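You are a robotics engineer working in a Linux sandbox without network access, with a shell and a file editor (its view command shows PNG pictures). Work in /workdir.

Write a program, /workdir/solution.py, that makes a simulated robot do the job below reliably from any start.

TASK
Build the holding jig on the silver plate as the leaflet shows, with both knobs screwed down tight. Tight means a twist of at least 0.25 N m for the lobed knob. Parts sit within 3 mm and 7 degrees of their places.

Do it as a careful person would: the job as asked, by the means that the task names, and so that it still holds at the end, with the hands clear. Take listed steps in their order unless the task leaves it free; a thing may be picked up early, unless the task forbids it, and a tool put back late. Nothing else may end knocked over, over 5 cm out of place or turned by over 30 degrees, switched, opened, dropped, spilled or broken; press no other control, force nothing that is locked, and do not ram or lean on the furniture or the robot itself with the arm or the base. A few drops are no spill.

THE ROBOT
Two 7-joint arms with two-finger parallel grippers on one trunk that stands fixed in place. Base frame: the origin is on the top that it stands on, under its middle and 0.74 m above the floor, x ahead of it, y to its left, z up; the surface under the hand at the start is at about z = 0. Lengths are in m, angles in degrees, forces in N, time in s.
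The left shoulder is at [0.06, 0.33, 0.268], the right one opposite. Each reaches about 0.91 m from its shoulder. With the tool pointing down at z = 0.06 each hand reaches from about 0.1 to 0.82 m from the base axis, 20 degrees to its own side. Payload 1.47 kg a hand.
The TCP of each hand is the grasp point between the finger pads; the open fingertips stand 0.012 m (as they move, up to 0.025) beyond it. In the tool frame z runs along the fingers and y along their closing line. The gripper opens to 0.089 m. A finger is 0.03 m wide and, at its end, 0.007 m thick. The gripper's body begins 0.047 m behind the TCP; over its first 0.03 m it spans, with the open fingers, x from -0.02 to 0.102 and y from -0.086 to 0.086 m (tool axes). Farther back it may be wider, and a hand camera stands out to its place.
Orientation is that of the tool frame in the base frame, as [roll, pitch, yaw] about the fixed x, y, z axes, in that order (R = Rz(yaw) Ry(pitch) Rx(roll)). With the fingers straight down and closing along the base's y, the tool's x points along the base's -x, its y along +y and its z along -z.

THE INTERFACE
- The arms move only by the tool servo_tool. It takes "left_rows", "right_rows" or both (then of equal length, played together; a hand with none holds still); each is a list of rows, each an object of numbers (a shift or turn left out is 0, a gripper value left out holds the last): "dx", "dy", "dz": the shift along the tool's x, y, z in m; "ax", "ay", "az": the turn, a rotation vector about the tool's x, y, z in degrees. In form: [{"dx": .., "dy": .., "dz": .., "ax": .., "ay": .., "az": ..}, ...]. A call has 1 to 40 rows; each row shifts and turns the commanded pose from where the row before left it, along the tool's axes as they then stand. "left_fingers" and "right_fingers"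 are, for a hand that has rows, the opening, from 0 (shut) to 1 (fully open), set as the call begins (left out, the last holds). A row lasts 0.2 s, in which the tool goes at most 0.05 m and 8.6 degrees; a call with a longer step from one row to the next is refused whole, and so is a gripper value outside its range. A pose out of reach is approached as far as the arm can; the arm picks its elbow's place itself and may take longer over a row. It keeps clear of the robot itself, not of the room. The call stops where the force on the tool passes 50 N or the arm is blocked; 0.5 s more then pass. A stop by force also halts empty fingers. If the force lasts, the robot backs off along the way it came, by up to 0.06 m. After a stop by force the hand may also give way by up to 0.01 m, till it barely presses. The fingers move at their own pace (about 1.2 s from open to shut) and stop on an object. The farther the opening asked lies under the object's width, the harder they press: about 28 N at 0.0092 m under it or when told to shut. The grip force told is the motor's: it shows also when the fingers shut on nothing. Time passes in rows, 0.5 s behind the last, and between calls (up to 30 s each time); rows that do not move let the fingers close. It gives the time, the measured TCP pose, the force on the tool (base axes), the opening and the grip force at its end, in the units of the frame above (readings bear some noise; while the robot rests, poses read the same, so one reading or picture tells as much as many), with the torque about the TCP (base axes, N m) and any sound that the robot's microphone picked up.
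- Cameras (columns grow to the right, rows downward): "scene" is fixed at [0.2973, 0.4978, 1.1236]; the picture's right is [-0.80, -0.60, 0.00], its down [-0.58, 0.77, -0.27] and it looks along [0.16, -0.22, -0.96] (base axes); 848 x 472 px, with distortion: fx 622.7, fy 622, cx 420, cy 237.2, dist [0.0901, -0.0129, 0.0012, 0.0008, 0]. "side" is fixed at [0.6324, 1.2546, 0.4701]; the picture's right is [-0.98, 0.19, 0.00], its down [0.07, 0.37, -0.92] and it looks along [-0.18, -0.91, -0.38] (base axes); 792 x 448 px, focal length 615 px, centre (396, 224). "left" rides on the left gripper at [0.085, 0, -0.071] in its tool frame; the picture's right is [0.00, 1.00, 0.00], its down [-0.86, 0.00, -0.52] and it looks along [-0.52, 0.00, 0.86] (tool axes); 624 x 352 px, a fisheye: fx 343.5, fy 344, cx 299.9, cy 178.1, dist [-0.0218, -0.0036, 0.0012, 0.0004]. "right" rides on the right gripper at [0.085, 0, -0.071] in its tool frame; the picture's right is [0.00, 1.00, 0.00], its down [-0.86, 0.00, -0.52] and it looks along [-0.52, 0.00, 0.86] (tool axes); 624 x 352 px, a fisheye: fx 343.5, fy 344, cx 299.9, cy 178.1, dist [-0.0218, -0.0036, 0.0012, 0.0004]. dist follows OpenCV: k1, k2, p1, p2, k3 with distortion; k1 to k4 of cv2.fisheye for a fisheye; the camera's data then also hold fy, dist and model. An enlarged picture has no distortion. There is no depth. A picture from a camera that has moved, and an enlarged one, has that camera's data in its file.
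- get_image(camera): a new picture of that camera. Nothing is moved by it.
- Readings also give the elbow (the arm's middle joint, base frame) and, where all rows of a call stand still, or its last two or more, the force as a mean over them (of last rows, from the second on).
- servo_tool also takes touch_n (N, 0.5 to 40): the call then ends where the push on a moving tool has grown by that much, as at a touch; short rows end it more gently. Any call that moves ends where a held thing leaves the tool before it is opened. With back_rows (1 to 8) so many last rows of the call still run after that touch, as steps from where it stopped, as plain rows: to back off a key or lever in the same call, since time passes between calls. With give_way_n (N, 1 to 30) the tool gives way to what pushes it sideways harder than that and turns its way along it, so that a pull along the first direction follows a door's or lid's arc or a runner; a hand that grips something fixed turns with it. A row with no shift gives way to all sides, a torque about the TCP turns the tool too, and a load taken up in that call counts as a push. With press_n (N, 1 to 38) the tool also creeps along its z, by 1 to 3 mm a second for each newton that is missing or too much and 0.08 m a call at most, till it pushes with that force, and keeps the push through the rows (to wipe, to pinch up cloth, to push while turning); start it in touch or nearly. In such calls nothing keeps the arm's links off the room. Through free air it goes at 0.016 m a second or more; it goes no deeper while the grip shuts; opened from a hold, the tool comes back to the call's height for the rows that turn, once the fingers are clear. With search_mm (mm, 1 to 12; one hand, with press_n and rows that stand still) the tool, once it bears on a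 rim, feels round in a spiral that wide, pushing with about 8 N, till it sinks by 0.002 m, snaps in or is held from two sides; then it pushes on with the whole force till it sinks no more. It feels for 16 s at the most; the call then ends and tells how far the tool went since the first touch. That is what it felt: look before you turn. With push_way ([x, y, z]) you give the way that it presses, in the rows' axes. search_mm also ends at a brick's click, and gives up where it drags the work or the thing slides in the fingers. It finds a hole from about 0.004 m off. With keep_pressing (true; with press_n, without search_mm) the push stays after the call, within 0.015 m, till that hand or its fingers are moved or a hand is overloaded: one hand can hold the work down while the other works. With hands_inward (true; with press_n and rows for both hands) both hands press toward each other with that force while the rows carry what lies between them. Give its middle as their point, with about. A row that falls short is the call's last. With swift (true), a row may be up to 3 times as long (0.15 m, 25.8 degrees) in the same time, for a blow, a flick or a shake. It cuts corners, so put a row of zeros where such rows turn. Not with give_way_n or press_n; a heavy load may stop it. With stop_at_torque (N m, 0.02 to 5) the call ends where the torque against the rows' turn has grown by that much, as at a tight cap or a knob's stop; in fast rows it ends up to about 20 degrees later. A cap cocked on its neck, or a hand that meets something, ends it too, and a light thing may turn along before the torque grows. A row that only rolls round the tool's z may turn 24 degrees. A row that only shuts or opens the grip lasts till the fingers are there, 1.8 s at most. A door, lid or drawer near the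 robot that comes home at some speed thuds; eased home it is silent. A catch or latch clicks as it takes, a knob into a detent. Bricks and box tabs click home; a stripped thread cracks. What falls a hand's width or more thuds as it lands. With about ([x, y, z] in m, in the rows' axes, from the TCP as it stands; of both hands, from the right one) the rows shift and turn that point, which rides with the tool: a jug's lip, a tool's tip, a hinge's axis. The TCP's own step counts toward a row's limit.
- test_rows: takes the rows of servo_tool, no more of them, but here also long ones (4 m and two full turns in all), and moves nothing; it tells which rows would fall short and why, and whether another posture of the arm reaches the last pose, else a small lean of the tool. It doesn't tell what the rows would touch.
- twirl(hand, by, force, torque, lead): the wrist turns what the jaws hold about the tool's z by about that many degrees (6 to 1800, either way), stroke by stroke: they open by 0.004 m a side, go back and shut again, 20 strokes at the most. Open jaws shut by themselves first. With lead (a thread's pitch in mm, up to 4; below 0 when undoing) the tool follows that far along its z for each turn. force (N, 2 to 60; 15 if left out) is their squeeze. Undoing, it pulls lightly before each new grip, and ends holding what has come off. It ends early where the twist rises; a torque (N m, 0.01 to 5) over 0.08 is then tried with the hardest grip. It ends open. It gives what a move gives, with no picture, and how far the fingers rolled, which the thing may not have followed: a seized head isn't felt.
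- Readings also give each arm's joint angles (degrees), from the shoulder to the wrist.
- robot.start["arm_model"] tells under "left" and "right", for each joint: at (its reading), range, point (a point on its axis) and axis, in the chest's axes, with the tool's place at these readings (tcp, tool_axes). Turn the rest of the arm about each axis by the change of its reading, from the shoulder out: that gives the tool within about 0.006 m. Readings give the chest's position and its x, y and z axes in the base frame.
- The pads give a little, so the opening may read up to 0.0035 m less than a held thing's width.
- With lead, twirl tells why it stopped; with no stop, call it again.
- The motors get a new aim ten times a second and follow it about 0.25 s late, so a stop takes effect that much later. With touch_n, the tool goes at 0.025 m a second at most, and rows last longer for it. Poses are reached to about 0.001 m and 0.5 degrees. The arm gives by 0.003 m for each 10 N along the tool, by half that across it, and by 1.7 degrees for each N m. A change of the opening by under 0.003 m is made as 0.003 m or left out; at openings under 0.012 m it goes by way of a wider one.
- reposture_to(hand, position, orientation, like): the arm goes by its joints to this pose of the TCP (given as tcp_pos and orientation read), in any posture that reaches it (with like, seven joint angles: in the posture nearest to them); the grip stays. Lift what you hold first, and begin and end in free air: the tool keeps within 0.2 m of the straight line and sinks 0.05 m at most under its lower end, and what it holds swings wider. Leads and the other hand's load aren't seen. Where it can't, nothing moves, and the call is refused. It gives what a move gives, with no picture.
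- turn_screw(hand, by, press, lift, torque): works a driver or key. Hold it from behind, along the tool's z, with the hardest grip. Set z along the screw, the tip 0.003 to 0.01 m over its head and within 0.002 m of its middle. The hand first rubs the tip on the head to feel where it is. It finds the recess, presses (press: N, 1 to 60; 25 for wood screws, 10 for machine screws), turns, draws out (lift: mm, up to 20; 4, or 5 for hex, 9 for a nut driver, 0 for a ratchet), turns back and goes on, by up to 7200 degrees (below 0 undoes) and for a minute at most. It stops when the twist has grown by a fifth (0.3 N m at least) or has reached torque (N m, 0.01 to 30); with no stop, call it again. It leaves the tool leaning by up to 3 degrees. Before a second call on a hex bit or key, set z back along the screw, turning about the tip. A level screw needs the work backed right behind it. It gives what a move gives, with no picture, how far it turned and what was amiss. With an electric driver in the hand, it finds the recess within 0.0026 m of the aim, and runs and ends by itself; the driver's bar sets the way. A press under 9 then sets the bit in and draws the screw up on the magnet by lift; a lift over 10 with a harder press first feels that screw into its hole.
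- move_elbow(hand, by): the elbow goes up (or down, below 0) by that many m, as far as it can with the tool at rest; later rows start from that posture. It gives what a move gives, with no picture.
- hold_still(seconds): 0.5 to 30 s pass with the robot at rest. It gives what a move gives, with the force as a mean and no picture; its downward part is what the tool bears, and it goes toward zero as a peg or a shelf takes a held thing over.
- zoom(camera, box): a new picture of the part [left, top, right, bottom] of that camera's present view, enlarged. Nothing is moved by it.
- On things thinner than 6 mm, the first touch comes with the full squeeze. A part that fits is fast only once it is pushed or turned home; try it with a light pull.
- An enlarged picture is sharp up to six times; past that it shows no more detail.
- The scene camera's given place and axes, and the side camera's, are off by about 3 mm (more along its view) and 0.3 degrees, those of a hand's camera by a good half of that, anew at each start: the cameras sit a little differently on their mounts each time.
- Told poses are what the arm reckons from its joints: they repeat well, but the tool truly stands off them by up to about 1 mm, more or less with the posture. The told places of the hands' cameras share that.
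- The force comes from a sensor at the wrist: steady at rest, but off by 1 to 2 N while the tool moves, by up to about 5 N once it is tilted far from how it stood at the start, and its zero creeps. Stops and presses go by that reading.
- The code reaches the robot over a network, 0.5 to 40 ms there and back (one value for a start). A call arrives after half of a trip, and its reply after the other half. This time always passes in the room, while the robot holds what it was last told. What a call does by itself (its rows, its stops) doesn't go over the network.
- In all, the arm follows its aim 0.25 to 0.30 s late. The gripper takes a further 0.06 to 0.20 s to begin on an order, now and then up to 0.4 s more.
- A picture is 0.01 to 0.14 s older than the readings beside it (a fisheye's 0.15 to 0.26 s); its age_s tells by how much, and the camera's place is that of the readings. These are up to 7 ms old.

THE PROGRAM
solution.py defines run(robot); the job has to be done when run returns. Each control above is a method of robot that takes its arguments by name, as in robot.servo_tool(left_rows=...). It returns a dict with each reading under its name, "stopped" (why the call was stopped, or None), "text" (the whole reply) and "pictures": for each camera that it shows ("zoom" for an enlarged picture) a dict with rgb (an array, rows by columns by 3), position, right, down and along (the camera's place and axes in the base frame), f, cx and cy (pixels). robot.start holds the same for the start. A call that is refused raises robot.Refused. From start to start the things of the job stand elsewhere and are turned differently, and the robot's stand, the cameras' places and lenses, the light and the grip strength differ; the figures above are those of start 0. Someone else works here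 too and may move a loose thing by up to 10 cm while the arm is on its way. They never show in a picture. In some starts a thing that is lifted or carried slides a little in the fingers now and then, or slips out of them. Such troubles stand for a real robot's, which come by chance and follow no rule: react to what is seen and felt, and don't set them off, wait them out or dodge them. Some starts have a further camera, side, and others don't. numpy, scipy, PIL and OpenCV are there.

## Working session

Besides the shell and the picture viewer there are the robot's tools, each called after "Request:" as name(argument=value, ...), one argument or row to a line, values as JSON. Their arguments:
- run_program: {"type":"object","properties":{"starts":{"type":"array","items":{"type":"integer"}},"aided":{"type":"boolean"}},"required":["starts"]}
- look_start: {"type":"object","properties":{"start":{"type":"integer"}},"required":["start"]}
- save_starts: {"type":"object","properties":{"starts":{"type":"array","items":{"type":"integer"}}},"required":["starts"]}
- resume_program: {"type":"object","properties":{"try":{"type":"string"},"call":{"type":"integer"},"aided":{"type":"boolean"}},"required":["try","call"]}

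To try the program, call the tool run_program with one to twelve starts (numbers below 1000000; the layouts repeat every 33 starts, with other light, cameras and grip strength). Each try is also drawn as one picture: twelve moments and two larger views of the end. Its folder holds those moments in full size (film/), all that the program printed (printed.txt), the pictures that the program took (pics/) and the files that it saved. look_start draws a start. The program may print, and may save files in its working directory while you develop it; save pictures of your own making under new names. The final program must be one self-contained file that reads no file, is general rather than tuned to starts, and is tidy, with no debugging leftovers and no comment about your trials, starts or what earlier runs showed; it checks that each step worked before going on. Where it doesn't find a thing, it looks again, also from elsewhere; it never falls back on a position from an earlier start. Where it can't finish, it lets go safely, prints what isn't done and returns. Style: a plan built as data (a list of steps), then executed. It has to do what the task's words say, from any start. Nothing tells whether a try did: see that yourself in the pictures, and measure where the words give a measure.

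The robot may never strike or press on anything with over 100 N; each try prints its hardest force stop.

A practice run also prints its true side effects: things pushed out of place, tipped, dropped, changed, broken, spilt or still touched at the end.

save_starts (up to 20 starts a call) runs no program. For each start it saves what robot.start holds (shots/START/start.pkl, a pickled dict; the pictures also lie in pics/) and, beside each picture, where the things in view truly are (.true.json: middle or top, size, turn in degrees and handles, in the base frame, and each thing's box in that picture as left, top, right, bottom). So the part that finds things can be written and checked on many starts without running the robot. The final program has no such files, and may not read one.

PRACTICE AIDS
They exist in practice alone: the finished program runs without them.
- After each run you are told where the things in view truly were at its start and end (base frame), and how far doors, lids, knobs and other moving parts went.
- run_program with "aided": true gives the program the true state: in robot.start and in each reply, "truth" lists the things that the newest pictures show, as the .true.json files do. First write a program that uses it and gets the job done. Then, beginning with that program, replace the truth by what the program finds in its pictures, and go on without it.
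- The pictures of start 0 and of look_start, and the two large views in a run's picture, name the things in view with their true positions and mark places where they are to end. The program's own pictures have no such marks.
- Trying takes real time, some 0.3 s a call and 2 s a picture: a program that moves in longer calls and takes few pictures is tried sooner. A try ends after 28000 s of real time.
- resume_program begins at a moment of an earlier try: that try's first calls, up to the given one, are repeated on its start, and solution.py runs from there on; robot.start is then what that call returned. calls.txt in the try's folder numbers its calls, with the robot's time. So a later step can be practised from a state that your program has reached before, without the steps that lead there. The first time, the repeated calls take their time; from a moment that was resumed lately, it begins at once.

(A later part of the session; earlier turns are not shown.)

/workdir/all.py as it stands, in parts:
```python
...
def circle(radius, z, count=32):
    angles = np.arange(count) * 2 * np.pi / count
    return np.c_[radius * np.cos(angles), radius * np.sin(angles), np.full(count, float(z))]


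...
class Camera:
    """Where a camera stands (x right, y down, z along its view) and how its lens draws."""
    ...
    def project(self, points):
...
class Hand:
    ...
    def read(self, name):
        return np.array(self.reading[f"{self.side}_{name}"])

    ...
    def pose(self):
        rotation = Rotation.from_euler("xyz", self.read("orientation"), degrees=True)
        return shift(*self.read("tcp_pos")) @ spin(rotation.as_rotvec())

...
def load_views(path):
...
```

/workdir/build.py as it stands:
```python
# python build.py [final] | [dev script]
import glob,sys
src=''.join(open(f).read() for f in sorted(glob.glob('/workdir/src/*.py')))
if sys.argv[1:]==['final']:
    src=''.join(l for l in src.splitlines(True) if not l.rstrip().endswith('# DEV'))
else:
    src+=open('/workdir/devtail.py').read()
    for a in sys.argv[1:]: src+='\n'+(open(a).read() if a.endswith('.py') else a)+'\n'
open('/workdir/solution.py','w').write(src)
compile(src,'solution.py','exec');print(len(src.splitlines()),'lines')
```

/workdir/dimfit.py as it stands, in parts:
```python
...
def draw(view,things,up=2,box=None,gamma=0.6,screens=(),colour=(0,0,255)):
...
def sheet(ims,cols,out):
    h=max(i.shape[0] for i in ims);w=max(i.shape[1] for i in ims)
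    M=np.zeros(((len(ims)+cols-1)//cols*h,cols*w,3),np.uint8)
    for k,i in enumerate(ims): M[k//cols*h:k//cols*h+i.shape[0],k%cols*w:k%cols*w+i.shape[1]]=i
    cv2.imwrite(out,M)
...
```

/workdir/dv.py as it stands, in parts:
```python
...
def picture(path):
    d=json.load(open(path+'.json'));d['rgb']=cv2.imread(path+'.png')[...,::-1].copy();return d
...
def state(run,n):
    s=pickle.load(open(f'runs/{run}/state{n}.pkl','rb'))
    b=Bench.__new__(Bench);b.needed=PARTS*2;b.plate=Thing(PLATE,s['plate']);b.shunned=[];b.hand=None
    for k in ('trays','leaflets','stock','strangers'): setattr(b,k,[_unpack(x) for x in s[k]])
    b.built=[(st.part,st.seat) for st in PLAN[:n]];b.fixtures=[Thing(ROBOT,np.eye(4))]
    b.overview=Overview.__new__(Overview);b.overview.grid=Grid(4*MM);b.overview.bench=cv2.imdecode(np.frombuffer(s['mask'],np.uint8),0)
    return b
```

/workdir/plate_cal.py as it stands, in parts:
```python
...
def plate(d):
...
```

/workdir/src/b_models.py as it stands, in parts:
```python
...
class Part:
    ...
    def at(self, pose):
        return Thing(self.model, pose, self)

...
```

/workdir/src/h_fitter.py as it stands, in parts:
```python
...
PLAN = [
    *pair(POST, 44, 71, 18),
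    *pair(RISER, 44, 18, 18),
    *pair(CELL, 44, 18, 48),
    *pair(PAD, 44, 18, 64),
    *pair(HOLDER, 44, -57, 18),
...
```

```bash
cd /workdir && for r in 41 43 33; do echo == $r; ls -l --time-style=+%T runs/013_start$r/state*.pkl | awk '{print $6,$7}' | sed 's/runs.*state//' | sort | tr '\n' ' '; echo; done; sed -n '/STEP 16/,$p' runs/013_start43/log.txt | cut -c1-520
```

```text
== 41
11:59:15 0.pkl 11:59:55 1.pkl 12:00:33 2.pkl 12:01:19 3.pkl 12:02:24 4.pkl 12:03:28 5.pkl 12:04:50 6.pkl 12:05:27 7.pkl 12:06:05 8.pkl 12:06:59 9.pkl 12:07:48 10.pkl 12:08:34 11.pkl 12:09:22 12.pkl 12:11:16 13.pkl 12:11:59 14.pkl 12:12:39 15.pkl 12:13:37 16.pkl 
== 43
11:59:39 0.pkl 12:00:22 1.pkl 12:01:05 2.pkl 12:04:10 3.pkl 12:05:27 4.pkl 12:06:06 5.pkl 12:06:47 6.pkl 12:07:32 7.pkl 12:08:16 8.pkl 12:10:04 9.pkl 12:10:42 10.pkl 12:11:16 11.pkl 12:11:54 12.pkl 12:12:32 13.pkl 12:13:31 14.pkl 12:14:37 15.pkl 12:15:25 16.pkl 12:16:12 17.pkl 12:17:33 18.pkl 12:25:57 19.pkl 
== 33
12:01:08 0.pkl 12:02:05 1.pkl 12:02:40 2.pkl 12:04:39 3.pkl 12:06:09 4.pkl 12:06:49 5.pkl 
627 #66 === STEP 16 left brass washer
627 #66 fetch brass washer[681.5 641.3 32.4 y-135.9 t0.0] 8.74 grasp (-3.96 0.00 25.45) 10.00
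633 #67 track brass washer[681.7 640.6 32.5 y89.0 t0.1] 0.58 (0.76 0.13)
638 #67 grip 21.10 21 (-0.35 -0.52 -0.08) (0.10 -0.10 0.30)
640 #67 deliver True 0.70
643 #67 follow 1.86 0.45
643 #68 sight (0.41 0.31 -0.19) 0.75
643 #68 hold 0.57 (0.42 0.08 0.14) 0.33 slid 0.72 (-0.24 0.07 0.26) 4.89
643 #68 deliver True 0.63
647 #69 sight (0.40 0.01 -0.40) 0.23
647 #69 hold 0.69 (0.02 -0.14 0.02) 0.21 slid 0.70 (1.04 -0.06 -1.10) 2.11
650 #69 felt 2.15 (0.30 -0.40 -0.20)
653 #70 sight (1.03 0.49 -0.18) 0.18
653 #70 confirm 0.52 (0.06 0.05 0.34) 0.20
653 #70 === STEP 17 right brass washer
653 #70 fetch brass washer[229.8 223.6 32.4 y-129.7 t0.0] 9.91 grasp (-1.30 0.00 27.04) 20.00
657 #70 follow 1.63 0.30
657 #71 track brass washer[229.7 223.4 32.5 y155.1 t0.1] 0.56 (0.20 0.26)
662 #71 grip 22.80 21 (0.14 0.06 -0.01) (-0.10 -0.40 0.40)
664 #71 deliver True 0.99
668 #72 sight (0.31 0.21 -0.15) 0.77
668 #72 hold 0.67 (0.34 0.06 -0.11) 1.29 slid 0.75 (1.28 0.01 -1.18) 2.34
670 #72 felt 18.49 (0.60 0.50 0.50)
680 #72 searched -0.20 (-0.60 0.80 1.20)
684 #73 sight (0.36 0.38 -0.11) 0.75
684 #73 confirm 0.54 (0.19 0.13 0.64) 0.34
684 #73 === STEP 18 left lobed knob
684 #73 fetch lobed knob[618.0 580.3 33.3 y-106.0 t0.0] 3.17 grasp (-0.00 0.00 29.23) 0.00
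688 #74 track lobed knob[619.1 579.0 33.5 y133.9 t0.1] 0.81 (1.79 0.15)
693 #74 grip 36.50 34 (-0.65 0.10 -0.29) (0.10 0.10 0.30)
695 #74 deliver True 0.00
699 #75 sight (0.94 0.36 -0.24) 0.64
699 #75 hold 0.55 (-0.38 -0.05 -0.04) 0.79 slid 0.60 (-0.11 -0.15 0.23) 3.57
703 #75 knob touch 8.56 (-0.20 -0.40 0.60)
705 #75 knob started 8.24 (-3.50 -3.40 3.60) (0.18 -0.15 0.04)
770 #75 twirl 5.34 (0.00 -0.30 0.20) (0.07 -0.02 0.01) None t: 770.5
left_tcp_pos: [0.5367, 0.3961, 0.142]
left_orientation: [179.6, -0.7, -146.2]
left_force: [0.0, -0.3, 0.2]
left_mean force: [0.11, -0.31, -0.18]
left_moment: [0.07, -0.02, 0.01]
left_finger_gap: 0.0547
left_finger_force: 0.0
left_joint angles: [-9.3, 8.7, 1.5, 121.1, -0.3, 51.0, -153.8]
left_elbow: [0.1549, 0.3442, 0.5499]
right_tcp_pos: [0.2199, -0.3502, 0.3602]
right_orientation: [179.9, 0.0, -180.0]
right_force: [0.8, -0.3, 0.7]
right_mean force: [0.82, -0.21, 0.64]
right_moment: [0.04, 0.13, 0.01]
right_finger_gap: 0.0888
right_finger_force: 0.0
right_joint angles: [33.9, -66.3, -
834 #75 twirl 2.95 (-0.30 -0.30 0.60) (0.07 -0.06 0.00) None t: 834.2
left_tcp_pos: [0.5373, 0.3959, 0.1396]
left_orientation: [179.3, 0.2, -146.2]
left_force: [-0.3, -0.3, 0.6]
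left_mean force: [-0.14, -0.35, 0.52]
left_moment: [0.07, -0.06, 0.0]
left_finger_gap: 0.0547
left_finger_force: 0.1
left_joint angles: [-13.7, 8.6, 6.2, 122.0, -2.2, 49.6, -152.3]
left_elbow: [0.1539, 0.3471, 0.55]
right_tcp_pos: [0.2199, -0.3502, 0.3602]
right_orientation: [179.9, 0.0, -180.0]
right_force: [0.9, -0.3, 0.7]
right_mean force: [0.91, -0.29, 0.73]
right_moment: [0.04, 0.12, 0.0]
right_finger_gap: 0.0888
right_finger_force: 0.0
right_joint angles: [34.0, -66.3, -15
870 #75 twirl 2.66 (-0.20 -0.20 0.30) (0.05 -0.05 0.01) the twist at the wrist rose to the torque asked for t: 869.5
left_tcp_pos: [0.5372, 0.3958, 0.1393]
left_orientation: [-179.2, 0.4, 8.1]
left_force: [-0.2, -0.2, 0.3]
left_mean force: [-0.22, -0.05, 0.4]
left_moment: [0.05, -0.05, 0.01]
left_finger_gap: 0.0547
left_finger_force: 0.1
left_joint angles: [-3.4, 8.8, -4.3, 121.7, -0.2, 50.0, 0.6]
left_elbow: [0.1561, 0.34, 0.55]
right_tcp_pos: [0.2199, -0.3502, 0.3602]
right_orientation: [179.9, 0.0, -180.0]
right_force: [0.8, -0.5, 0.9]
right_mean force: [0.81, -0.39, 0.82]
right_moment: [0.06, 0.12, 0.01]
right_finger_gap: 0.0888
right_finger_force: 0.0
right_joint angles: [34.0, -66.3, -15.6, 13
873 #76 sight (0.80 -0.15 -0.21) 0.72
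873 #76 confirm 0.48 (-0.68 -0.50 -0.18) 0.35
873 #76 === STEP 19 right lobed knob
873 #76 fetch lobed knob[174.0 155.5 33.2 y-99.8 t0.0] 11.33 grasp (-6.11 0.00 30.15) 20.00
878 #77 track lobed knob[173.4 155.6 33.0 y138.9 t0.3] 0.71 (0.59 1.35)
882 #77 grip 36.70 34 (-0.12 0.01 -0.24) (-0.20 -0.30 0.50)
884 #77 deliver False 7.39
890 #78 hold 0.66 (-0.02 0.06 0.52) 0.89 slid 0.70 (0.68 0.04 -0.57) 4.31
896 #78 fetch lobed knob[461.9 627.8 10.5 y119.9 t0.2] 4.05 grasp (-0.00 0.00 29.23) 0.00
900 #79 track lobed knob[461.4 627.5 10.4 y-178.7 t0.1] 0.76 (0.62 1.40)
904 #79 grip 36.50 34 (0.46 -0.21 0.21) (0.00 -0.20 0.70)
906 #79 deliver True 0.00
910 #80 sight (0.35 0.50 -0.27) 0.81
910 #80 hold 0.63 (-0.12 0.04 0.06) 0.54 slid 0.65 (0.69 -0.08 -0.71) 3.73
914 #80 knob touch 7.57 (-0.10 -0.30 0.90)
916 #80 knob started 7.08 (0.00 2.90 2.80) (0.22 -0.02 0.04)
983 #80 twirl 3.18 (-0.20 -0.30 0.30) (0.07 -0.06 0.00) None t: 983.3
left_tcp_pos: [0.3957, 0.2547, 0.1404]
left_orientation: [180.0, -0.7, -175.6]
left_force: [-0.2, -0.3, 0.3]
left_mean force: [-0.11, -0.32, 0.21]
left_moment: [0.07, -0.06, 0.0]
left_finger_gap: 0.0547
left_finger_force: 0.1
left_joint angles: [29.6, -17.3, -17.1, 149.3, -6.4, 48.1, -157.9]
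left_elbow: [0.0331, 0.3628, 0.563]
right_tcp_pos: [0.2199, -0.3501, 0.3601]
right_orientation: [179.9, 0.0, -180.0]
right_force: [0.8, -0.6, 1.1]
right_mean force: [0.93, -0.5, 1.09]
right_moment: [0.08, 0.11, 0.01]
right_finger_gap: 0.0888
right_finger_force: 0.0
right_joint angles: [34.0, -66.3
1047 #80 twirl -1.12 (-0.10 -0.20 0.30) (0.06 -0.05 -0.01) None t: 1047.3
left_tcp_pos: [0.3957, 0.2546, 0.1361]
left_orientation: [179.2, 0.0, -176.0]
left_force: [-0.1, -0.2, 0.3]
left_mean force: [-0.06, -0.28, 0.21]
left_moment: [0.06, -0.05, -0.01]
left_finger_gap: 0.0547
left_finger_force: 0.2
left_joint angles: [28.3, -16.9, -15.4, 149.9, -7.1, 46.8, -157.5]
left_elbow: [0.0338, 0.36, 0.5631]
right_tcp_pos: [0.2199, -0.3502, 0.3602]
right_orientation: [179.9, 0.0, -180.0]
right_force: [0.9, -0.8, 1.1]
right_mean force: [0.9, -0.71, 1.08]
right_moment: [0.11, 0.14, 0.0]
right_finger_gap: 0.0888
right_finger_force: 0.1
right_joint angles: [34.1, -66.3
1073 #80 twirl -1.33 (0.00 -0.20 0.20) (0.05 -0.02 -0.01) the twist at the wrist rose to the torque asked for t: 1073.1
left_tcp_pos: [0.3954, 0.2546, 0.1359]
left_orientation: [179.8, 0.6, -112.4]
left_force: [0.0, -0.2, 0.2]
left_mean force: [-0.14, -0.3, 0.29]
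left_moment: [0.05, -0.02, -0.01]
left_finger_gap: 0.0547
left_finger_force: 0.1
left_joint angles: [19.8, -16.6, -6.8, 150.3, -3.6, 46.4, -96.7]
left_elbow: [0.0302, 0.347, 0.5641]
right_tcp_pos: [0.2199, -0.3502, 0.3602]
right_orientation: [179.9, 0.0, -180.0]
right_force: [0.9, -0.8, 1.1]
right_mean force: [0.89, -0.87, 1.02]
right_moment: [0.12, 0.14, 0.0]
right_finger_gap: 0.0888
right_finger_force: 0.1
right_joint angles: [34.1, -66.3, 
1076 #81 sight (-0.18 -0.02 -0.19) 0.35
1076 #81 confirm 0.46 (0.60 0.62 -0.43) 0.80
```

```bash
cd /workdir && sed -n '/STEP 16/,$p' runs/013_start41/log.txt | cut -c1-220 | head -40; echo; sed -n '/STEP 5/,$p' runs/013_start33/log.txt | cut -c1-200 | head -50
```

```text
571 #65 === STEP 16 left brass washer
571 #65 fetch brass washer[635.7 633.1 32.5 y-132.6 t0.0] 8.23 grasp (-0.00 0.00 25.47) 0.00
576 #65 follow 1.61 0.35
576 #66 track brass washer[636.2 632.9 32.6 y152.7 t0.3] 0.51 (0.53 0.40)
581 #66 grip 22.80 21 (-0.11 -0.02 0.62) (-0.40 0.40 0.80)
583 #66 deliver True 0.60
587 #66 follow 2.26 0.47
587 #67 sight (-0.35 0.14 -0.22) 0.30
587 #67 hold 0.56 (0.36 -0.20 0.16) 0.63 slid 0.76 (4.29 -0.28 -3.60) 1.15
587 #67 SETBACK brass washer there is nowhere to put the brass washer
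589 #67 SETBACK brass washer there is nowhere to put the brass washer
589 #67 SETBACK brass washer there is nowhere to put the brass washer
589 #67 SETBACK brass washer there is nowhere to put the brass washer
589 #67 SETBACK brass washer there is nowhere to put the brass washer
589 #67 SETBACK brass washer there is nowhere to put the brass washer
589 #67 SETBACK brass washer there is nowhere to put the brass washer
589 #67 SETBACK brass washer there is nowhere to put the brass washer
589 #67 SETBACK brass washer there is nowhere to put the brass washer
589 #67 SETBACK brass washer there is nowhere to put the brass washer
589 #67 SETBACK brass washer there is nowhere to put the brass washer
589 #67 SETBACK brass washer there is nowhere to put the brass washer
589 #67 SETBACK brass washer there is nowhere to put the brass washer
595 #67 follow 2.94 0.30

347 #37 === STEP 5 right load cell
347 #37 fetch load cell[362.0 18.9 15.1 y1.2 t0.3] 4.46 grasp (-0.00 0.00 26.94) 0.00
352 #38 track load cell[361.8 18.7 15.3 y46.1 t0.3] 0.82 (0.36 0.16)
356 #38 grip 31.40 32 (0.34 0.48 0.22) (1.10 0.30 0.40)
358 #38 deliver True 0.01
360 #38 SETBACK load cell the move was stopped in row 7 (left hand): the held thing left the tool; the commanded pose is now the measured one
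368 #40 identify True load cell[522.0 114.7 16.1 y43.6 t89.5] 0.07
368 #40 identify False load cell[444.8 184.3 15.5 y159.7 t125.4] 0.15
377 #40 locate [0.87, 0.7]
377 #40 locate [0.35, 0.34]
377 #40 locate [0.35, 0.52]
377 #40 locate [0.3, 0.47]
377 #40 locate [0.19, 0.18]
383 #40 follow 1.87 0.36
383 #41 locate [0.73, 0.52]
383 #41 locate [0.41, 0.42]
383 #41 locate [0.51, 0.32]
383 #41 locate [0.25, 0.25]
383 #41 locate [0.17, 0.17]
390 #41 follow 1.83 0.36
392 #43 identify True load cell[830.4 228.6 16.2 y141.9 t90.2] 0.28
392 #43 identify False load cell[819.1 232.9 16.8 y-152.3 t49.5] 0.52
392 #43 SETBACK load cell no load cell can be grasped
392 #43 SETBACK load cell no load cell can be grasped
392 #43 SETBACK load cell no load cell can be grasped
392 #43 SETBACK load cell no load cell can be grasped
392 #43 SETBACK load cell no load cell can be grasped
392 #43 SETBACK load cell no load cell can be grasped
392 #43 SETBACK load cell no load cell can be grasped
392 #43 SETBACK load cell no load cell can be grasped
392 #43 SETBACK load cell no load cell can be grasped
392 #43 SETBACK load cell no load cell can be grasped
392 #43 SETBACK load cell no load cell can be grasped
392 #43 SETBACK load cell no load cell can be grasped
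392 #43 SETBACK load cell no load cell can be grasped
401 #43 follow 2.83 0.41
```

```bash
cd /workdir && tail -14 runs/013_start43/moves.txt | cut -c1-260; ls runs/013_start43 runs/013_start43/film; grep -n -i "twirl" runs/013_start43/calls.txt; grep -v "^left\|^right\|^t:" runs/013_start43/printed.txt | head
```

```text
896.5 servo_tool {'left_rows': 7} -> [0.4654, 0.6223, 0.0896] F[0.1, -0.5, 0.1] M[0.09, 0.0, -0.02] gap43.9 q[-14, 18, -16, 120, -23, 45, -72] 
899.7 servo_tool {'left_rows': 12, 'left_fingers': 0.5} -> [0.4617, 0.6279, 0.0887] F[0.0, -0.2, 0.0] M[0.06, -0.03, 0.0] gap43.9 q[-20, 17, -17, 120, 7, 43, -42] 
903.0 servo_tool {'left_rows': 13, 'touch_n': 6} -> [0.461, 0.6273, 0.0291] F[0.1, -0.3, 0.4] M[0.07, -0.01, 0.0] gap43.9 q[-21, 25, -15, 121, 11, 36, -43] 
904.4 servo_tool {'left_rows': 2, 'left_fingers': 0.0} -> [0.461, 0.6273, 0.0293] F[0.0, -0.2, 0.7] M[0.06, -0.02, 0.0] gap36.5 q[-21, 25, -15, 121, 11, 36, -43] 
906.3 servo_tool {'left_rows': 7} -> [0.4619, 0.6275, 0.0639] F[0.0, -0.4, 0.1] M[0.09, -0.02, 0.0] gap36.5 q[-20, 20, -17, 121, 9, 40, -41] 
910.0 servo_tool {'left_rows': 15} -> [0.3954, 0.2537, 0.1683] F[0.2, 0.0, 0.1] M[0.03, 0.01, 0.0] gap36.5 q[-1, -21, 14, 148, 6, 53, 53] 
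913.7 servo_tool {'left_rows': 17, 'touch_n': 3} -> [0.395, 0.2544, 0.1448] F[-0.1, -0.3, 0.9] M[0.08, -0.04, 0.0] gap36.5 q[-1, -18, 14, 149, 6, 48, 53] stopped in row 14 (left hand): the force on the tool changed by as much as was asked; the commanded pose n
915.9 servo_tool {'left_rows': 8, 'press_n': 4} -> [0.3953, 0.2556, 0.1443] F[0.0, 2.9, 2.8] M[0.22, -0.02, 0.04] gap36.5 q[16, -17, -4, 149, -1, 48, -62] 
983.3 twirl {'hand': 'left', 'by': 1800, 'torque': 0.4, 'lead': 1.25} -> [0.3957, 0.2547, 0.1404] F[-0.2, -0.3, 0.3] M[0.07, -0.06, 0.0] gap54.7 q[30, -17, -17, 149, -6, 48, -158] t: 983.3 | left_tcp_pos: [0.3957, 0.2547, 0.1404] | left_orientation: [180.0, -0
1047.3 twirl {'hand': 'left', 'by': 1800, 'torque': 0.4, 'lead': 1.25} -> [0.3957, 0.2546, 0.1361] F[-0.1, -0.2, 0.3] M[0.06, -0.05, -0.01] gap54.7 q[28, -17, -15, 150, -7, 47, -158] t: 1047.3 | left_tcp_pos: [0.3957, 0.2546, 0.1361] | left_orientation: [179.2
1073.1 twirl {'hand': 'left', 'by': 1800, 'torque': 0.4, 'lead': 1.25} -> [0.3954, 0.2546, 0.1359] F[0.0, -0.2, 0.2] M[0.05, -0.02, -0.01] gap54.7 q[20, -17, -7, 150, -4, 46, -97] t: 1073.1 | left_tcp_pos: [0.3954, 0.2546, 0.1359] | left_orientation: [179.8, 0
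1074.5 servo_tool {'left_rows': 2, 'left_fingers': 0.5} -> [0.3954, 0.2546, 0.1359] F[-0.1, 0.0, 0.3] M[0.04, -0.03, -0.02] gap43.7 q[20, -17, -7, 150, -4, 46, -97] 
1076.4 servo_tool {'left_rows': 7} -> [0.3955, 0.2549, 0.196] F[0.1, -0.1, -0.1] M[0.04, -0.01, -0.01] gap43.7 q[20, -23, -6, 144, -4, 58, -97] 
1083.8 servo_tool {'left_rows': 32, 'left_fingers': 1.0} -> [-0.0304, 0.8417, 0.3509] F[-0.1, -0.1, 0.3] M[0.05, -0.04, -0.01] gap88.8 q[-60, 12, -46, 86, 9, 86, -6] 
runs/013_start43:
calls.txt
film
film.png
log.txt
moves.txt
pics
printed.txt
solution.py
state0.pkl
state1.pkl
state10.pkl
state11.pkl
state12.pkl
state13.pkl
state14.pkl
state15.pkl
state16.pkl
state17.pkl
state18.pkl
state19.pkl
state2.pkl
state3.pkl
state4.pkl
state5.pkl
state6.pkl
state7.pkl
state8.pkl
state9.pkl
views.pkl

runs/013_start43/film:
00_0s.png
01_26s.png
02_83s.png
03_109s.png
04_141s.png
05_223s.png
06_276s.png
07_391s.png
08_497s.png
09_623s.png
10_983s.png
11_1084s.png
308:308 770.5 s twirl
309:309 834.2 s twirl
310:310 869.5 s twirl
333:333 983.3 s twirl
334:334 1047.3 s twirl
335:335 1073.1 s twirl
```

View /workdir/runs/013_start43/film.png

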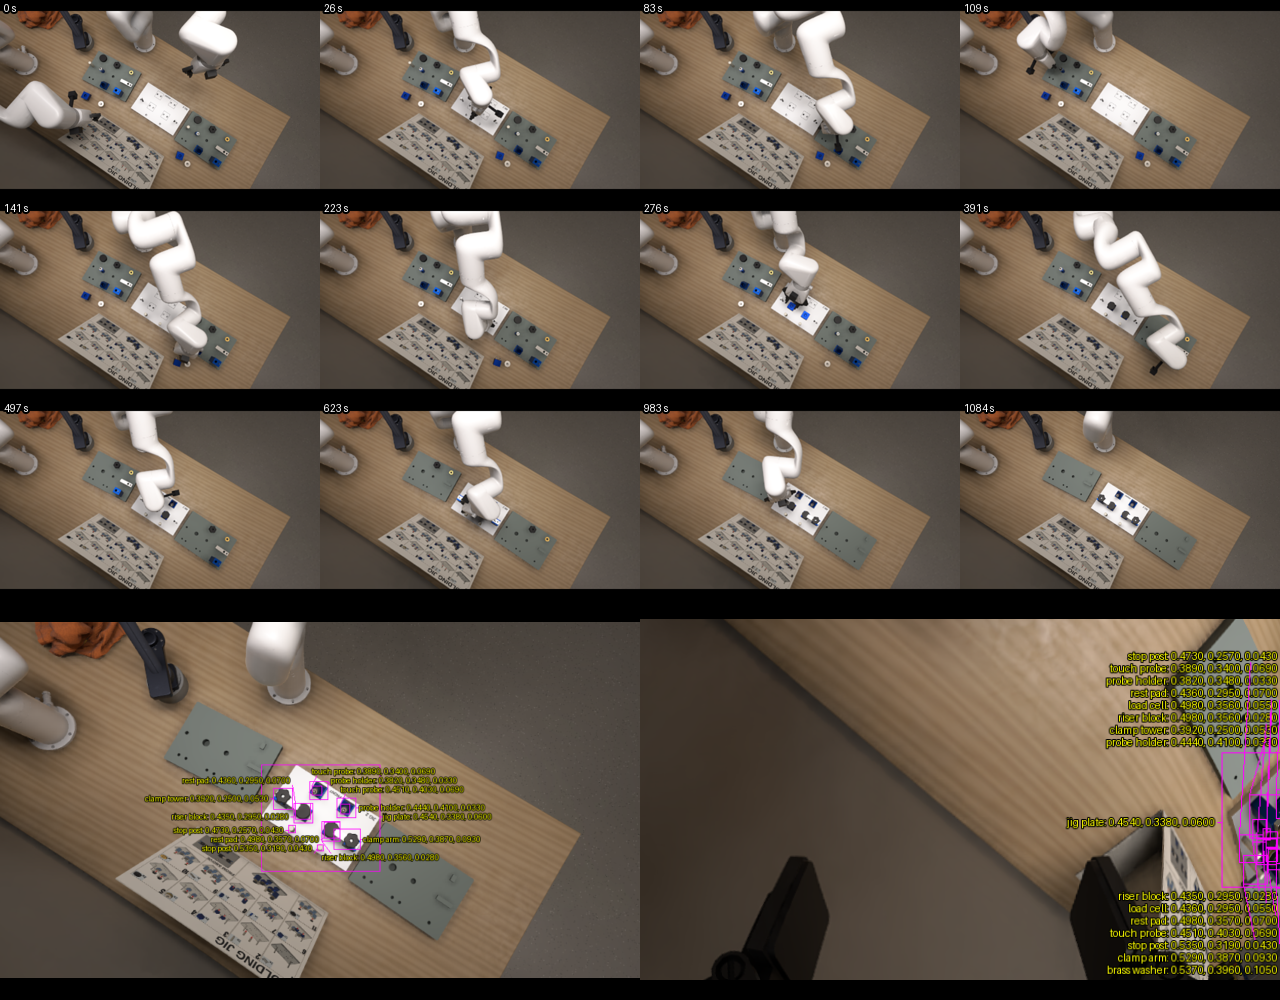

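```bash
cd /workdir && cat > t.py <<'E'
exec(open('dv.py').read())
V=load_views('runs/013_start43');b=state('013_start43',19)
ims=[]
for i,n in((75,18),(76,19),(80,19),(81,20)):
    v=V[i];th=[b.plate]+[s.part.at(b.plate.pose@s.seat) for s in PLAN[:n]]
    S=v.size[0];ims.append(draw(v,th[13:],640,(0,0,S,S),gamma=0.5))
print(V[75].size)
sheet(ims,2,'v/a.png')
E
python t.py
```

```text
[624 624]
```

View /workdir/v/a.png

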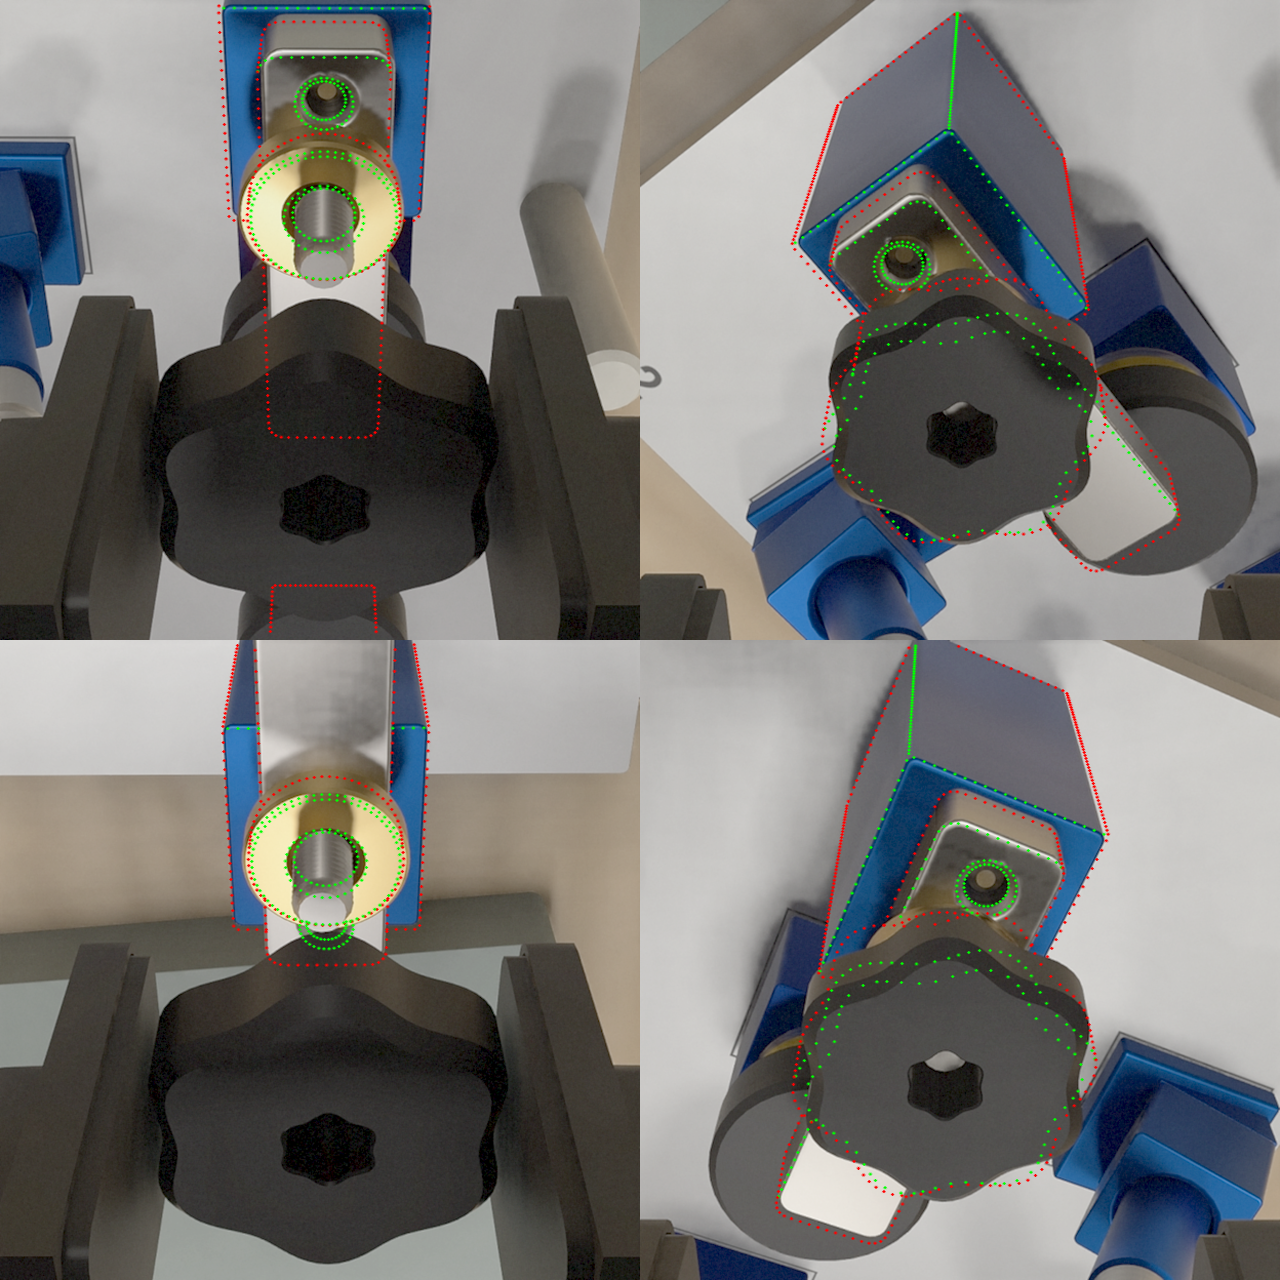

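```bash
cd /workdir && cat > t.py <<'E'
exec(open('dv.py').read())
V=load_views('runs/013_start41');b=state('013_start41',16)
ims=[]
for i in (66,67):
    v=V[i];S=v.size[0];ims.append(draw(v,[],500,(0,0,S,S),gamma=0.7))
p=sorted(glob.glob('runs/013_start33/pics/*_scene.png'));print(p)
sc=Camera(picture(p[-1][:-4]));c=sc.project(np.array([.47,.05,.015]));print(c)
im=cv2.imread(p[-1]);cv2.circle(im,tuple(c.astype(int)),20,(0,0,255),1)
top=np.hstack(ims);im=cv2.resize(im,None,fx=1000/848,fy=1000/848)
cv2.imwrite('v/a.png',np.vstack([top,im]))
E
python t.py; grep -n "^3[56]" runs/013_start33/moves.txt | cut -c1-200; grep -n "^5[89]" runs/013_start41/moves.txt | cut -c1-250;  grep -n "SETBACK\|searched" runs/013_start*/log.txt | grep -v "nowhere\|no load" | cut -c1-200
```

```text
['runs/013_start33/pics/000_scene.png', 'runs/013_start33/pics/004_scene.png', 'runs/013_start33/pics/096_scene.png', 'runs/013_start33/pics/173_scene.png']
[554.79 202.  ]
93:351.6 servo_tool {'left_rows': 18, 'left_fingers': 0.47} -> [0.362, 0.019, 0.0955] F[0.8, 0.2, 0.6] M[-0.02, 0.13, -0.01] gap41.4 q[5, 7, 41, 135, -7, 40, -82] 
94:355.0 servo_tool {'left_rows': 13, 'touch_n': 6} -> [0.3623, 0.0185, 0.036] F[0.7, 0.4, 0.4] M[-0.05, 0.11, 0.0] gap41.4 q[9, 17, 35, 136, -19, 32, -74] 
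95:356.5 servo_tool {'left_rows': 2, 'left_fingers': 0.0} -> [0.3622, 0.0186, 0.0358] F[1.1, 0.3, 0.4] M[-0.05, 0.16, 0.0] gap31.4 q[9, 17, 35, 136, -19, 32, -74] 
96:358.5 servo_tool {'left_rows': 7} -> [0.3615, 0.0187, 0.0706] F[1.1, 0.5, -0.2] M[-0.07, 0.18, -0.01] gap31.4 q[6, 11, 39, 136, -12, 37, -79] 
97:360.4 servo_tool {'left_rows': 16} -> [0.4819, 0.1453, 0.0954] F[0.8, 0.3, 0.6] M[-0.05, 0.14, 0.0] gap0.0 q[-6, 11, 30, 129, -8, 41, -88] stopped in row 7 (left hand): the held thing left the tool
98:362.3 servo_tool {'left_rows': 7, 'touch_n': 25} -> [0.4816, 0.145, 0.1204] F[0.9, 0.1, 0.8] M[-0.01, 0.14, -0.01] gap0.0 q[-6, 8, 30, 128, -6, 45, -90] 
99:364.5 servo_tool {'left_rows': 8, 'left_fingers': 1.0} -> [0.4322, 0.1163, 0.1139] F[1.5, 0.4, 1.1] M[-0.08, 0.26, 0.02] gap88.8 q[1, -1, 35, 142, -29, 35, -91] 
100:368.0 servo_tool {'left_rows': 14, 'left_fingers': 1.0} -> [0.485, 0.1337, 0.1285] F[0.7, 0.0, 0.7] M[0.01, 0.12, -0.02] gap88.8 q[-5, 6, 28, 130, 4, 41, -54] 
204:581.1 servo_tool {'left_rows': 2, 'left_fingers': 0.0} -> [0.6365, 0.6329, 0.0558] F[-0.4, 0.4, 0.8] M[-0.07, -0.08, 0.0] gap22.8 q[-13, 49, -21, 77, 19, 58, -65] 
205:583.0 servo_tool {'left_rows': 7} -> [0.6364, 0.6334, 0.0901] F[-0.2, 0.3, 0.3] M[-0.06, -0.05, 0.0] gap22.8 q[-13, 46, -22, 75, 18, 62, -64] 
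206:586.6 servo_tool {'left_rows': 15} -> [0.5003, 0.3606, 0.1643] F[-0.4, 0.1, 0.2] M[-0.03, -0.07, -0.01] gap22.8 q[24, -1, -28, 129, -1, 52, 41] 
207:589.1 servo_tool {'left_rows': 7, 'touch_n': 25} -> [0.5006, 0.3611, 0.1904] F[-0.1, 0.2, 0.2] M[-0.05, -0.02, 0.0] gap22.8 q[24, -3, -27, 127, -2, 56, 42] 
208:594.6 servo_tool {'left_rows': 22, 'left_fingers': 1.0} -> [-0.0324, 0.8402, 0.3508] F[-0.1, 0.0, 0.5] M[-0.01, -0.03, 0.0] gap88.8 q[17, -32, -93, 85, -32, 93, 22] 
209:596.2 move_elbow {'hand': 'left', 'by': 0.2} -> [-0.032, 0.8397, 0.3514] F[-0.3, 0.3, 0.4] M[-0.07, -0.05, -0.02] gap88.8 q[47, -10, -143, 86, -6, 86, 4] t: 596.2 | left_tcp_pos: [-0.032, 0.8397, 0.3514] | left_orientation: [179.9, 0.1, 100.1] | 
runs/013_start33/log.txt:63:163 #17 searched 0.02 (-5.90 -3.00 8.90)
runs/013_start33/log.txt:77:189 #20 searched 0.38 (-1.10 0.40 0.80)
runs/013_start33/log.txt:85:208 #22 SETBACK riser block the fingers did not close on the riser block
runs/013_start33/log.txt:103:263 #28 searched -0.88 (-0.30 1.00 1.40)
runs/013_start33/log.txt:121:318 #33 searched -0.08 (-0.20 0.50 1.40)
runs/013_start33/log.txt:142:360 #38 SETBACK load cell the move was stopped in row 7 (left hand): the held thing left the tool; the commanded pose is now the measured one
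runs/013_start41/log.txt:50:82 #11 searched 0.04 (-0.30 -0.20 0.90)
runs/013_start41/log.txt:87:175 #20 searched -0.30 (-0.70 -1.60 7.90)
runs/013_start41/log.txt:96:192 #22 SETBACK load cell the move was stopped in row 7 (left hand): the held thing left the tool; the commanded pose is now the measured one
runs/013_start41/log.txt:159:338 #40 searched -0.32 (-0.20 0.10 1.30)
runs/013_start41/log.txt:172:363 #43 searched -0.83 (-0.50 0.50 1.90)
runs/013_start41/log.txt:205:433 #51 SETBACK clamp tower the move was stopped in row 7 (left hand): the force on the tool passed its limit at 50 N (the readings are from after the stop); the commanded
runs/013_start41/log.txt:214:480 #55 searched -1.03 (13.10 -0.90 3.50)
runs/013_start43/log.txt:65:122 #16 searched 0.53 (-0.40 0.30 1.20)
runs/013_start43/log.txt:74:139 #18 SETBACK riser block the move was stopped in row 7 (left hand): the held thing left the tool; the commanded pose is now the measured one
runs/013_start43/log.txt:83:181 #22 searched 18.63 (-0.80 -0.80 1.80)
runs/013_start43/log.txt:84:198 #22 searched 17.73 (-2.80 -3.10 7.30)
runs/013_start43/log.txt:85:209 #22 searched 17.05 (0.10 -1.00 2.10)
runs/013_start43/log.txt:88:212 #22 SETBACK riser block the riser block would not go in
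runs/013_start43/log.txt:96:223 #24 searched -1.06 (-0.60 -0.20 1.40)
runs/013_start43/log.txt:176:419 #44 searched 0.17 (-1.30 2.30 -0.80)
runs/013_start43/log.txt:190:444 #47 searched -0.28 (-0.70 0.00 1.80)
runs/013_start43/log.txt:253:592 #62 searched 0.35 (-0.30 0.10 2.00)
runs/013_start43/log.txt:294:680 #72 searched -0.20 (-0.60 0.80 1.20)
```

View /workdir/v/a.png

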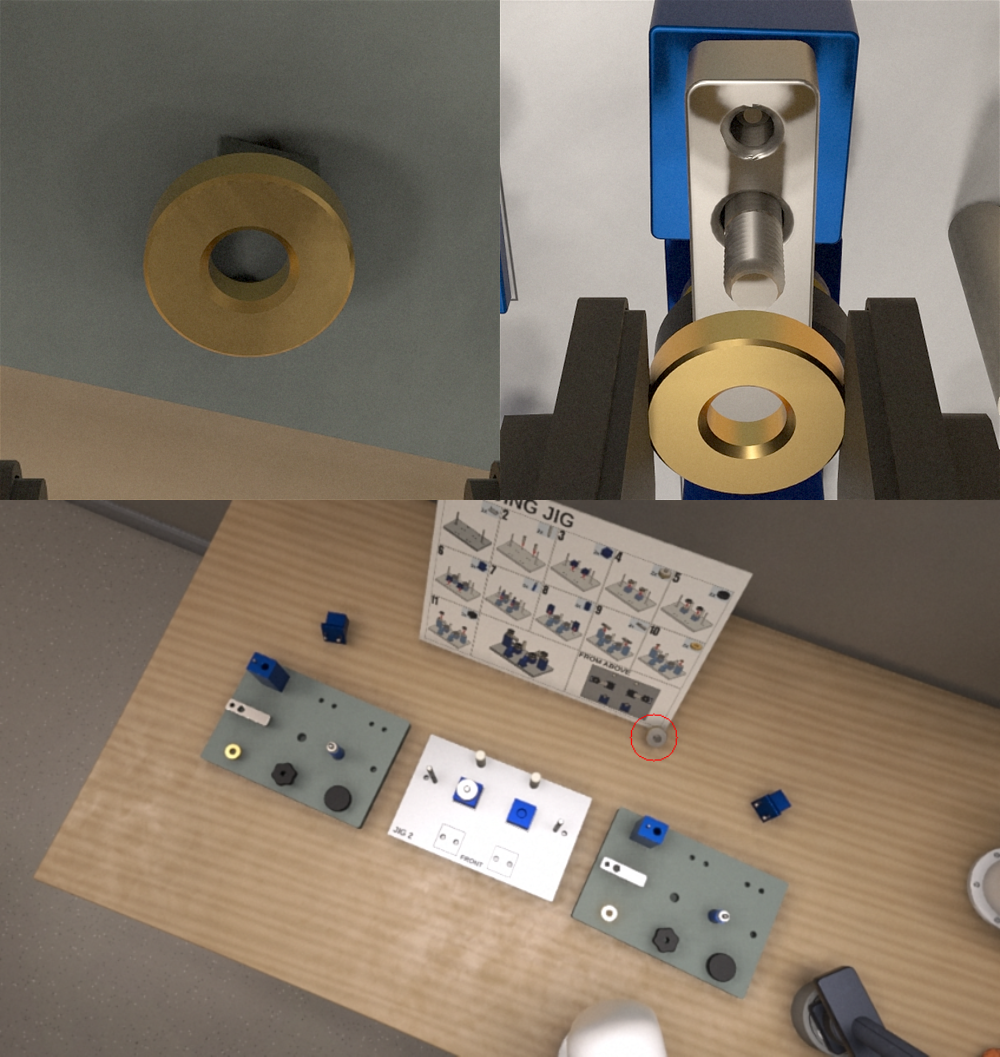

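```bash
cd /workdir && sed -n '92,104p;200,218p' runs/013_start41/log.txt | cut -c1-190; grep -n "^4[23]" runs/013_start41/moves.txt | cut -c1-200; sed -n '70,98p' runs/013_start43/log.txt | cut -c1-190; sed -n '80,102p' runs/013_start33/log.txt | cut -c1-190
```

```text
180 #21 === STEP 4 left load cell
180 #21 fetch load cell[628.2 531.2 28.9 y-132.6 t0.0] 4.19 grasp (-0.00 0.00 26.94) 0.00
185 #22 track load cell[630.0 530.7 28.9 y161.7 t0.2] 0.82 (1.84 5.79)
190 #22 grip 32.00 32 (0.12 -0.05 -0.97) (0.00 -0.10 0.40)
192 #22 SETBACK load cell the move was stopped in row 7 (left hand): the held thing left the tool; the commanded pose is now the measured one
200 #24 identify True load cell[629.2 530.1 28.3 y-132.7 t0.8] 0.73
200 #24 fetch load cell[629.2 530.1 28.3 y-132.7 t0.8] 5.06 grasp (-0.00 0.00 29.44) 0.00
203 #25 track load cell[629.4 529.9 28.5 y-147.3 t0.6] 0.84 (0.38 0.48)
208 #25 grip 31.20 32 (0.50 0.62 -0.65) (-0.30 0.20 0.40)
210 #25 deliver True 0.00
214 #26 sight (0.24 0.12 -0.39) 0.34
214 #26 hold 0.84 (0.46 -0.34 -0.26) 0.92 slid 0.61 (0.17 -0.18 0.90) 22.05
217 #26 felt 0.77 (0.20 0.20 2.50)
422 #50 confirm 0.72 (-0.25 -0.22 -0.74) 0.35
422 #50 === STEP 12 left clamp tower
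422 #50 fetch clamp tower[316.5 100.7 57.1 y-134.7 t0.0] 5.14 grasp (-6.23 0.00 66.66) 0.00
426 #51 track clamp tower[316.2 100.3 56.8 y-135.0 t0.3] 0.88 (0.61 0.44)
430 #51 grip 30.00 30 (0.30 -0.44 -1.14) (-0.40 -0.20 0.70)
433 #51 SETBACK clamp tower the move was stopped in row 7 (left hand): the force on the tool passed its limit at 50 N (the readings are from after the stop); the commanded pose i
439 #53 identify True clamp tower[315.4 101.8 56.6 y-141.7 t0.1] 0.79
439 #53 fetch clamp tower[315.4 101.8 56.6 y-141.7 t0.1] 5.13 grasp (-6.23 0.00 66.66) 0.00
444 #54 track clamp tower[315.6 101.0 56.4 y-144.9 t0.1] 0.90 (0.70 3.22)
449 #54 grip 30.00 30 (-0.73 -0.08 0.67) (0.00 -0.30 0.50)
451 #54 deliver True 2.60
455 #55 sight (-0.07 0.59 0.09) 0.88
455 #55 hold 0.89 (-0.21 -0.22 0.05) 0.69 slid 0.90 (-0.37 -0.24 0.20) 0.77
460 #55 felt 25.34 (0.40 -2.80 0.10)
480 #55 searched -1.03 (13.10 -0.90 3.50)
481 #55 pressed -1.03 (9.70 -1.00 9.80)
486 #55 follow 8.69 1.00
486 #56 sight (0.62 0.63 -0.19) 0.26
486 #56 confirm 0.90 (2.23 -0.77 -0.51) 2.20
152:420.2 servo_tool {'left_rows': 2, 'left_fingers': 0.32} -> [0.3576, 0.3036, 0.0858] F[-0.3, 0.2, 0.7] M[-0.06, -0.09, -0.02] gap27.6 q[2, -7, 5, 149, -2, 53, 99] 
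153:422.1 servo_tool {'left_rows': 7} -> [0.3704, 0.2899, 0.1392] F[-0.2, 0.3, 0.1] M[-0.06, -0.05, -0.02] gap27.6 q[3, -11, 6, 143, -1, 63, 100] 
154:425.7 servo_tool {'left_rows': 12, 'left_fingers': 0.45} -> [0.3173, 0.1006, 0.1492] F[-0.1, 0.1, 0.4] M[-0.03, -0.03, -0.03] gap39.6 q[22, -19, 19, 149, 8, 50, 81] 
155:429.2 servo_tool {'left_rows': 14, 'touch_n': 6} -> [0.3163, 0.1, 0.0874] F[-0.2, -0.2, 0.5] M[0.01, -0.05, -0.02] gap39.6 q[22, -10, 21, 154, 6, 36, 83] 
156:430.5 servo_tool {'left_rows': 2, 'left_fingers': 0.0} -> [0.3162, 0.1, 0.0874] F[-0.4, -0.2, 0.7] M[0.0, -0.07, -0.02] gap30.0 q[22, -10, 21, 154, 6, 36, 83] 
157:432.6 servo_tool {'left_rows': 7} -> [0.3165, 0.0995, 0.1272] F[0.6, 0.5, 2.3] M[0.02, -0.07, -0.03] gap0.0 q[22, -16, 20, 151, 8, 44, 80] stopped in row 7 (left hand): the force on the tool passe
158:433.4 servo_tool {'left_rows': 7, 'touch_n': 25} -> [0.3161, 0.0998, 0.135] F[-0.3, -0.3, 0.3] M[0.03, -0.07, -0.02] gap0.0 q[22, -17, 20, 150, 8, 46, 80] stopped in row 3 (left hand): the held th
159:435.4 servo_tool {'left_rows': 7, 'left_fingers': 1.0} -> [0.3456, 0.1486, 0.1355] F[-0.5, -0.1, 0.1] M[0.01, -0.09, -0.01] gap88.8 q[18, -15, 4, 150, 26, 51, 65] 
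160:439.1 servo_tool {'left_rows': 15, 'left_fingers': 1.0} -> [0.3661, 0.0708, 0.1364] F[-0.1, 0.1, 0.6] M[-0.04, -0.06, -0.02] gap88.8 q[27, 8, 12, 121, 2, 69, 9] 
127 #17 === STEP 2 left riser block
127 #17 fetch riser block[713.4 384.4 20.1 y-120.8 t0.1] 6.43 grasp (0.00 13.84 31.78) 20.00
133 #18 track riser block[713.8 384.5 19.8 y59.2 t0.2] 0.91 (0.61 0.08)
137 #18 grip 36.00 36 (-0.37 -0.25 0.47) (0.20 0.10 0.10)
139 #18 SETBACK riser block the move was stopped in row 7 (left hand): the held thing left the tool; the commanded pose is now the measured one
147 #20 identify True riser block[740.7 366.9 16.8 y-120.8 t89.9] 0.78
147 #20 fetch riser block[306.0 -36.5 19.8 y142.5 t1.0] 6.84 grasp (-0.00 -13.84 31.78) 20.00
153 #21 track riser block[305.7 -37.2 19.6 y143.2 t0.8] 0.94 (0.84 0.65)
158 #21 grip 36.00 36 (-0.25 0.27 -1.26) (0.40 -0.20 0.10)
160 #21 deliver True 0.99
165 #22 sight (0.70 0.03 0.25) 0.12
165 #22 hold 0.78 (0.12 0.32 0.36) 0.89 slid 0.78 (-0.16 0.32 0.60) 1.04
167 #22 felt 19.78 (0.00 -0.30 1.50)
181 #22 searched 18.63 (-0.80 -0.80 1.80)
198 #22 searched 17.73 (-2.80 -3.10 7.30)
209 #22 searched 17.05 (0.10 -1.00 2.10)
210 #22 pressed 16.97 (-4.20 -1.00 10.80)
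212 #22 follow 2.16 0.31
212 #22 SETBACK riser block the riser block would not go in
214 #22 deliver True 0.96
216 #23 sight (1.16 0.14 0.06) 0.12
216 #23 hold 0.36 (0.44 0.01 0.50) 1.57 slid 0.81 (3.44 -0.21 17.46) 1.43
216 #23 deliver True 0.91
218 #24 sight (0.83 0.21 0.30) 0.14
218 #24 hold 0.82 (0.24 0.10 0.04) 0.10 slid 0.82 (0.20 0.10 0.07) 0.14
220 #24 felt 8.02 (-0.70 0.30 1.00)
223 #24 searched -1.06 (-0.60 -0.20 1.40)
224 #24 pressed -1.13 (-4.90 -0.10 10.50)
229 #24 follow 2.05 0.00
194 #21 confirm 0.75 (-0.42 0.42 0.28) 0.12
194 #21 === STEP 2 left riser block
194 #21 fetch riser block[686.8 341.0 20.2 y110.4 t0.3] 6.41 grasp (5.34 -0.00 44.52) 10.00
198 #22 track riser block[686.9 340.6 19.8 y110.6 t0.4] 0.91 (0.65 0.23)
204 #22 grip 0.00 36 (-0.07 0.56 -0.30) (0.70 0.30 0.80)
208 #22 SETBACK riser block the fingers did not close on the riser block
215 #24 identify True riser block[683.9 325.2 20.7 y-135.2 t177.8] 0.27
215 #24 identify False riser block[663.2 325.4 27.3 y162.3 t34.4] 0.33
224 #24 locate [0.7, 0.91]
224 #24 locate [0.44, 0.43]
224 #24 locate [0.35, 0.52]
224 #24 locate [0.3, 0.47]
224 #24 locate [0.2, 0.18]
232 #24 follow 3.10 0.43
235 #26 identify True riser block[645.3 257.7 17.6 y-97.1 t89.8] 0.81
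235 #26 fetch riser block[263.1 -70.5 20.4 y137.3 t0.6] 7.75 grasp (-0.00 -15.55 36.48) 20.00
245 #26 follow 2.14 0.42
245 #27 track riser block[263.5 -70.0 20.0 y-41.6 t0.2] 0.89 (0.68 1.24)
250 #27 grip 35.90 36 (0.15 -0.63 -1.05) (0.80 1.10 3.90)
252 #27 deliver True 0.39
257 #28 sight (0.25 -0.08 0.20) 0.26
257 #28 hold 0.52 (-0.01 0.22 0.90) 0.91 slid 0.81 (0.38 0.22 2.69) 2.27
260 #28 felt 8.82 (-0.20 1.10 0.90)
```

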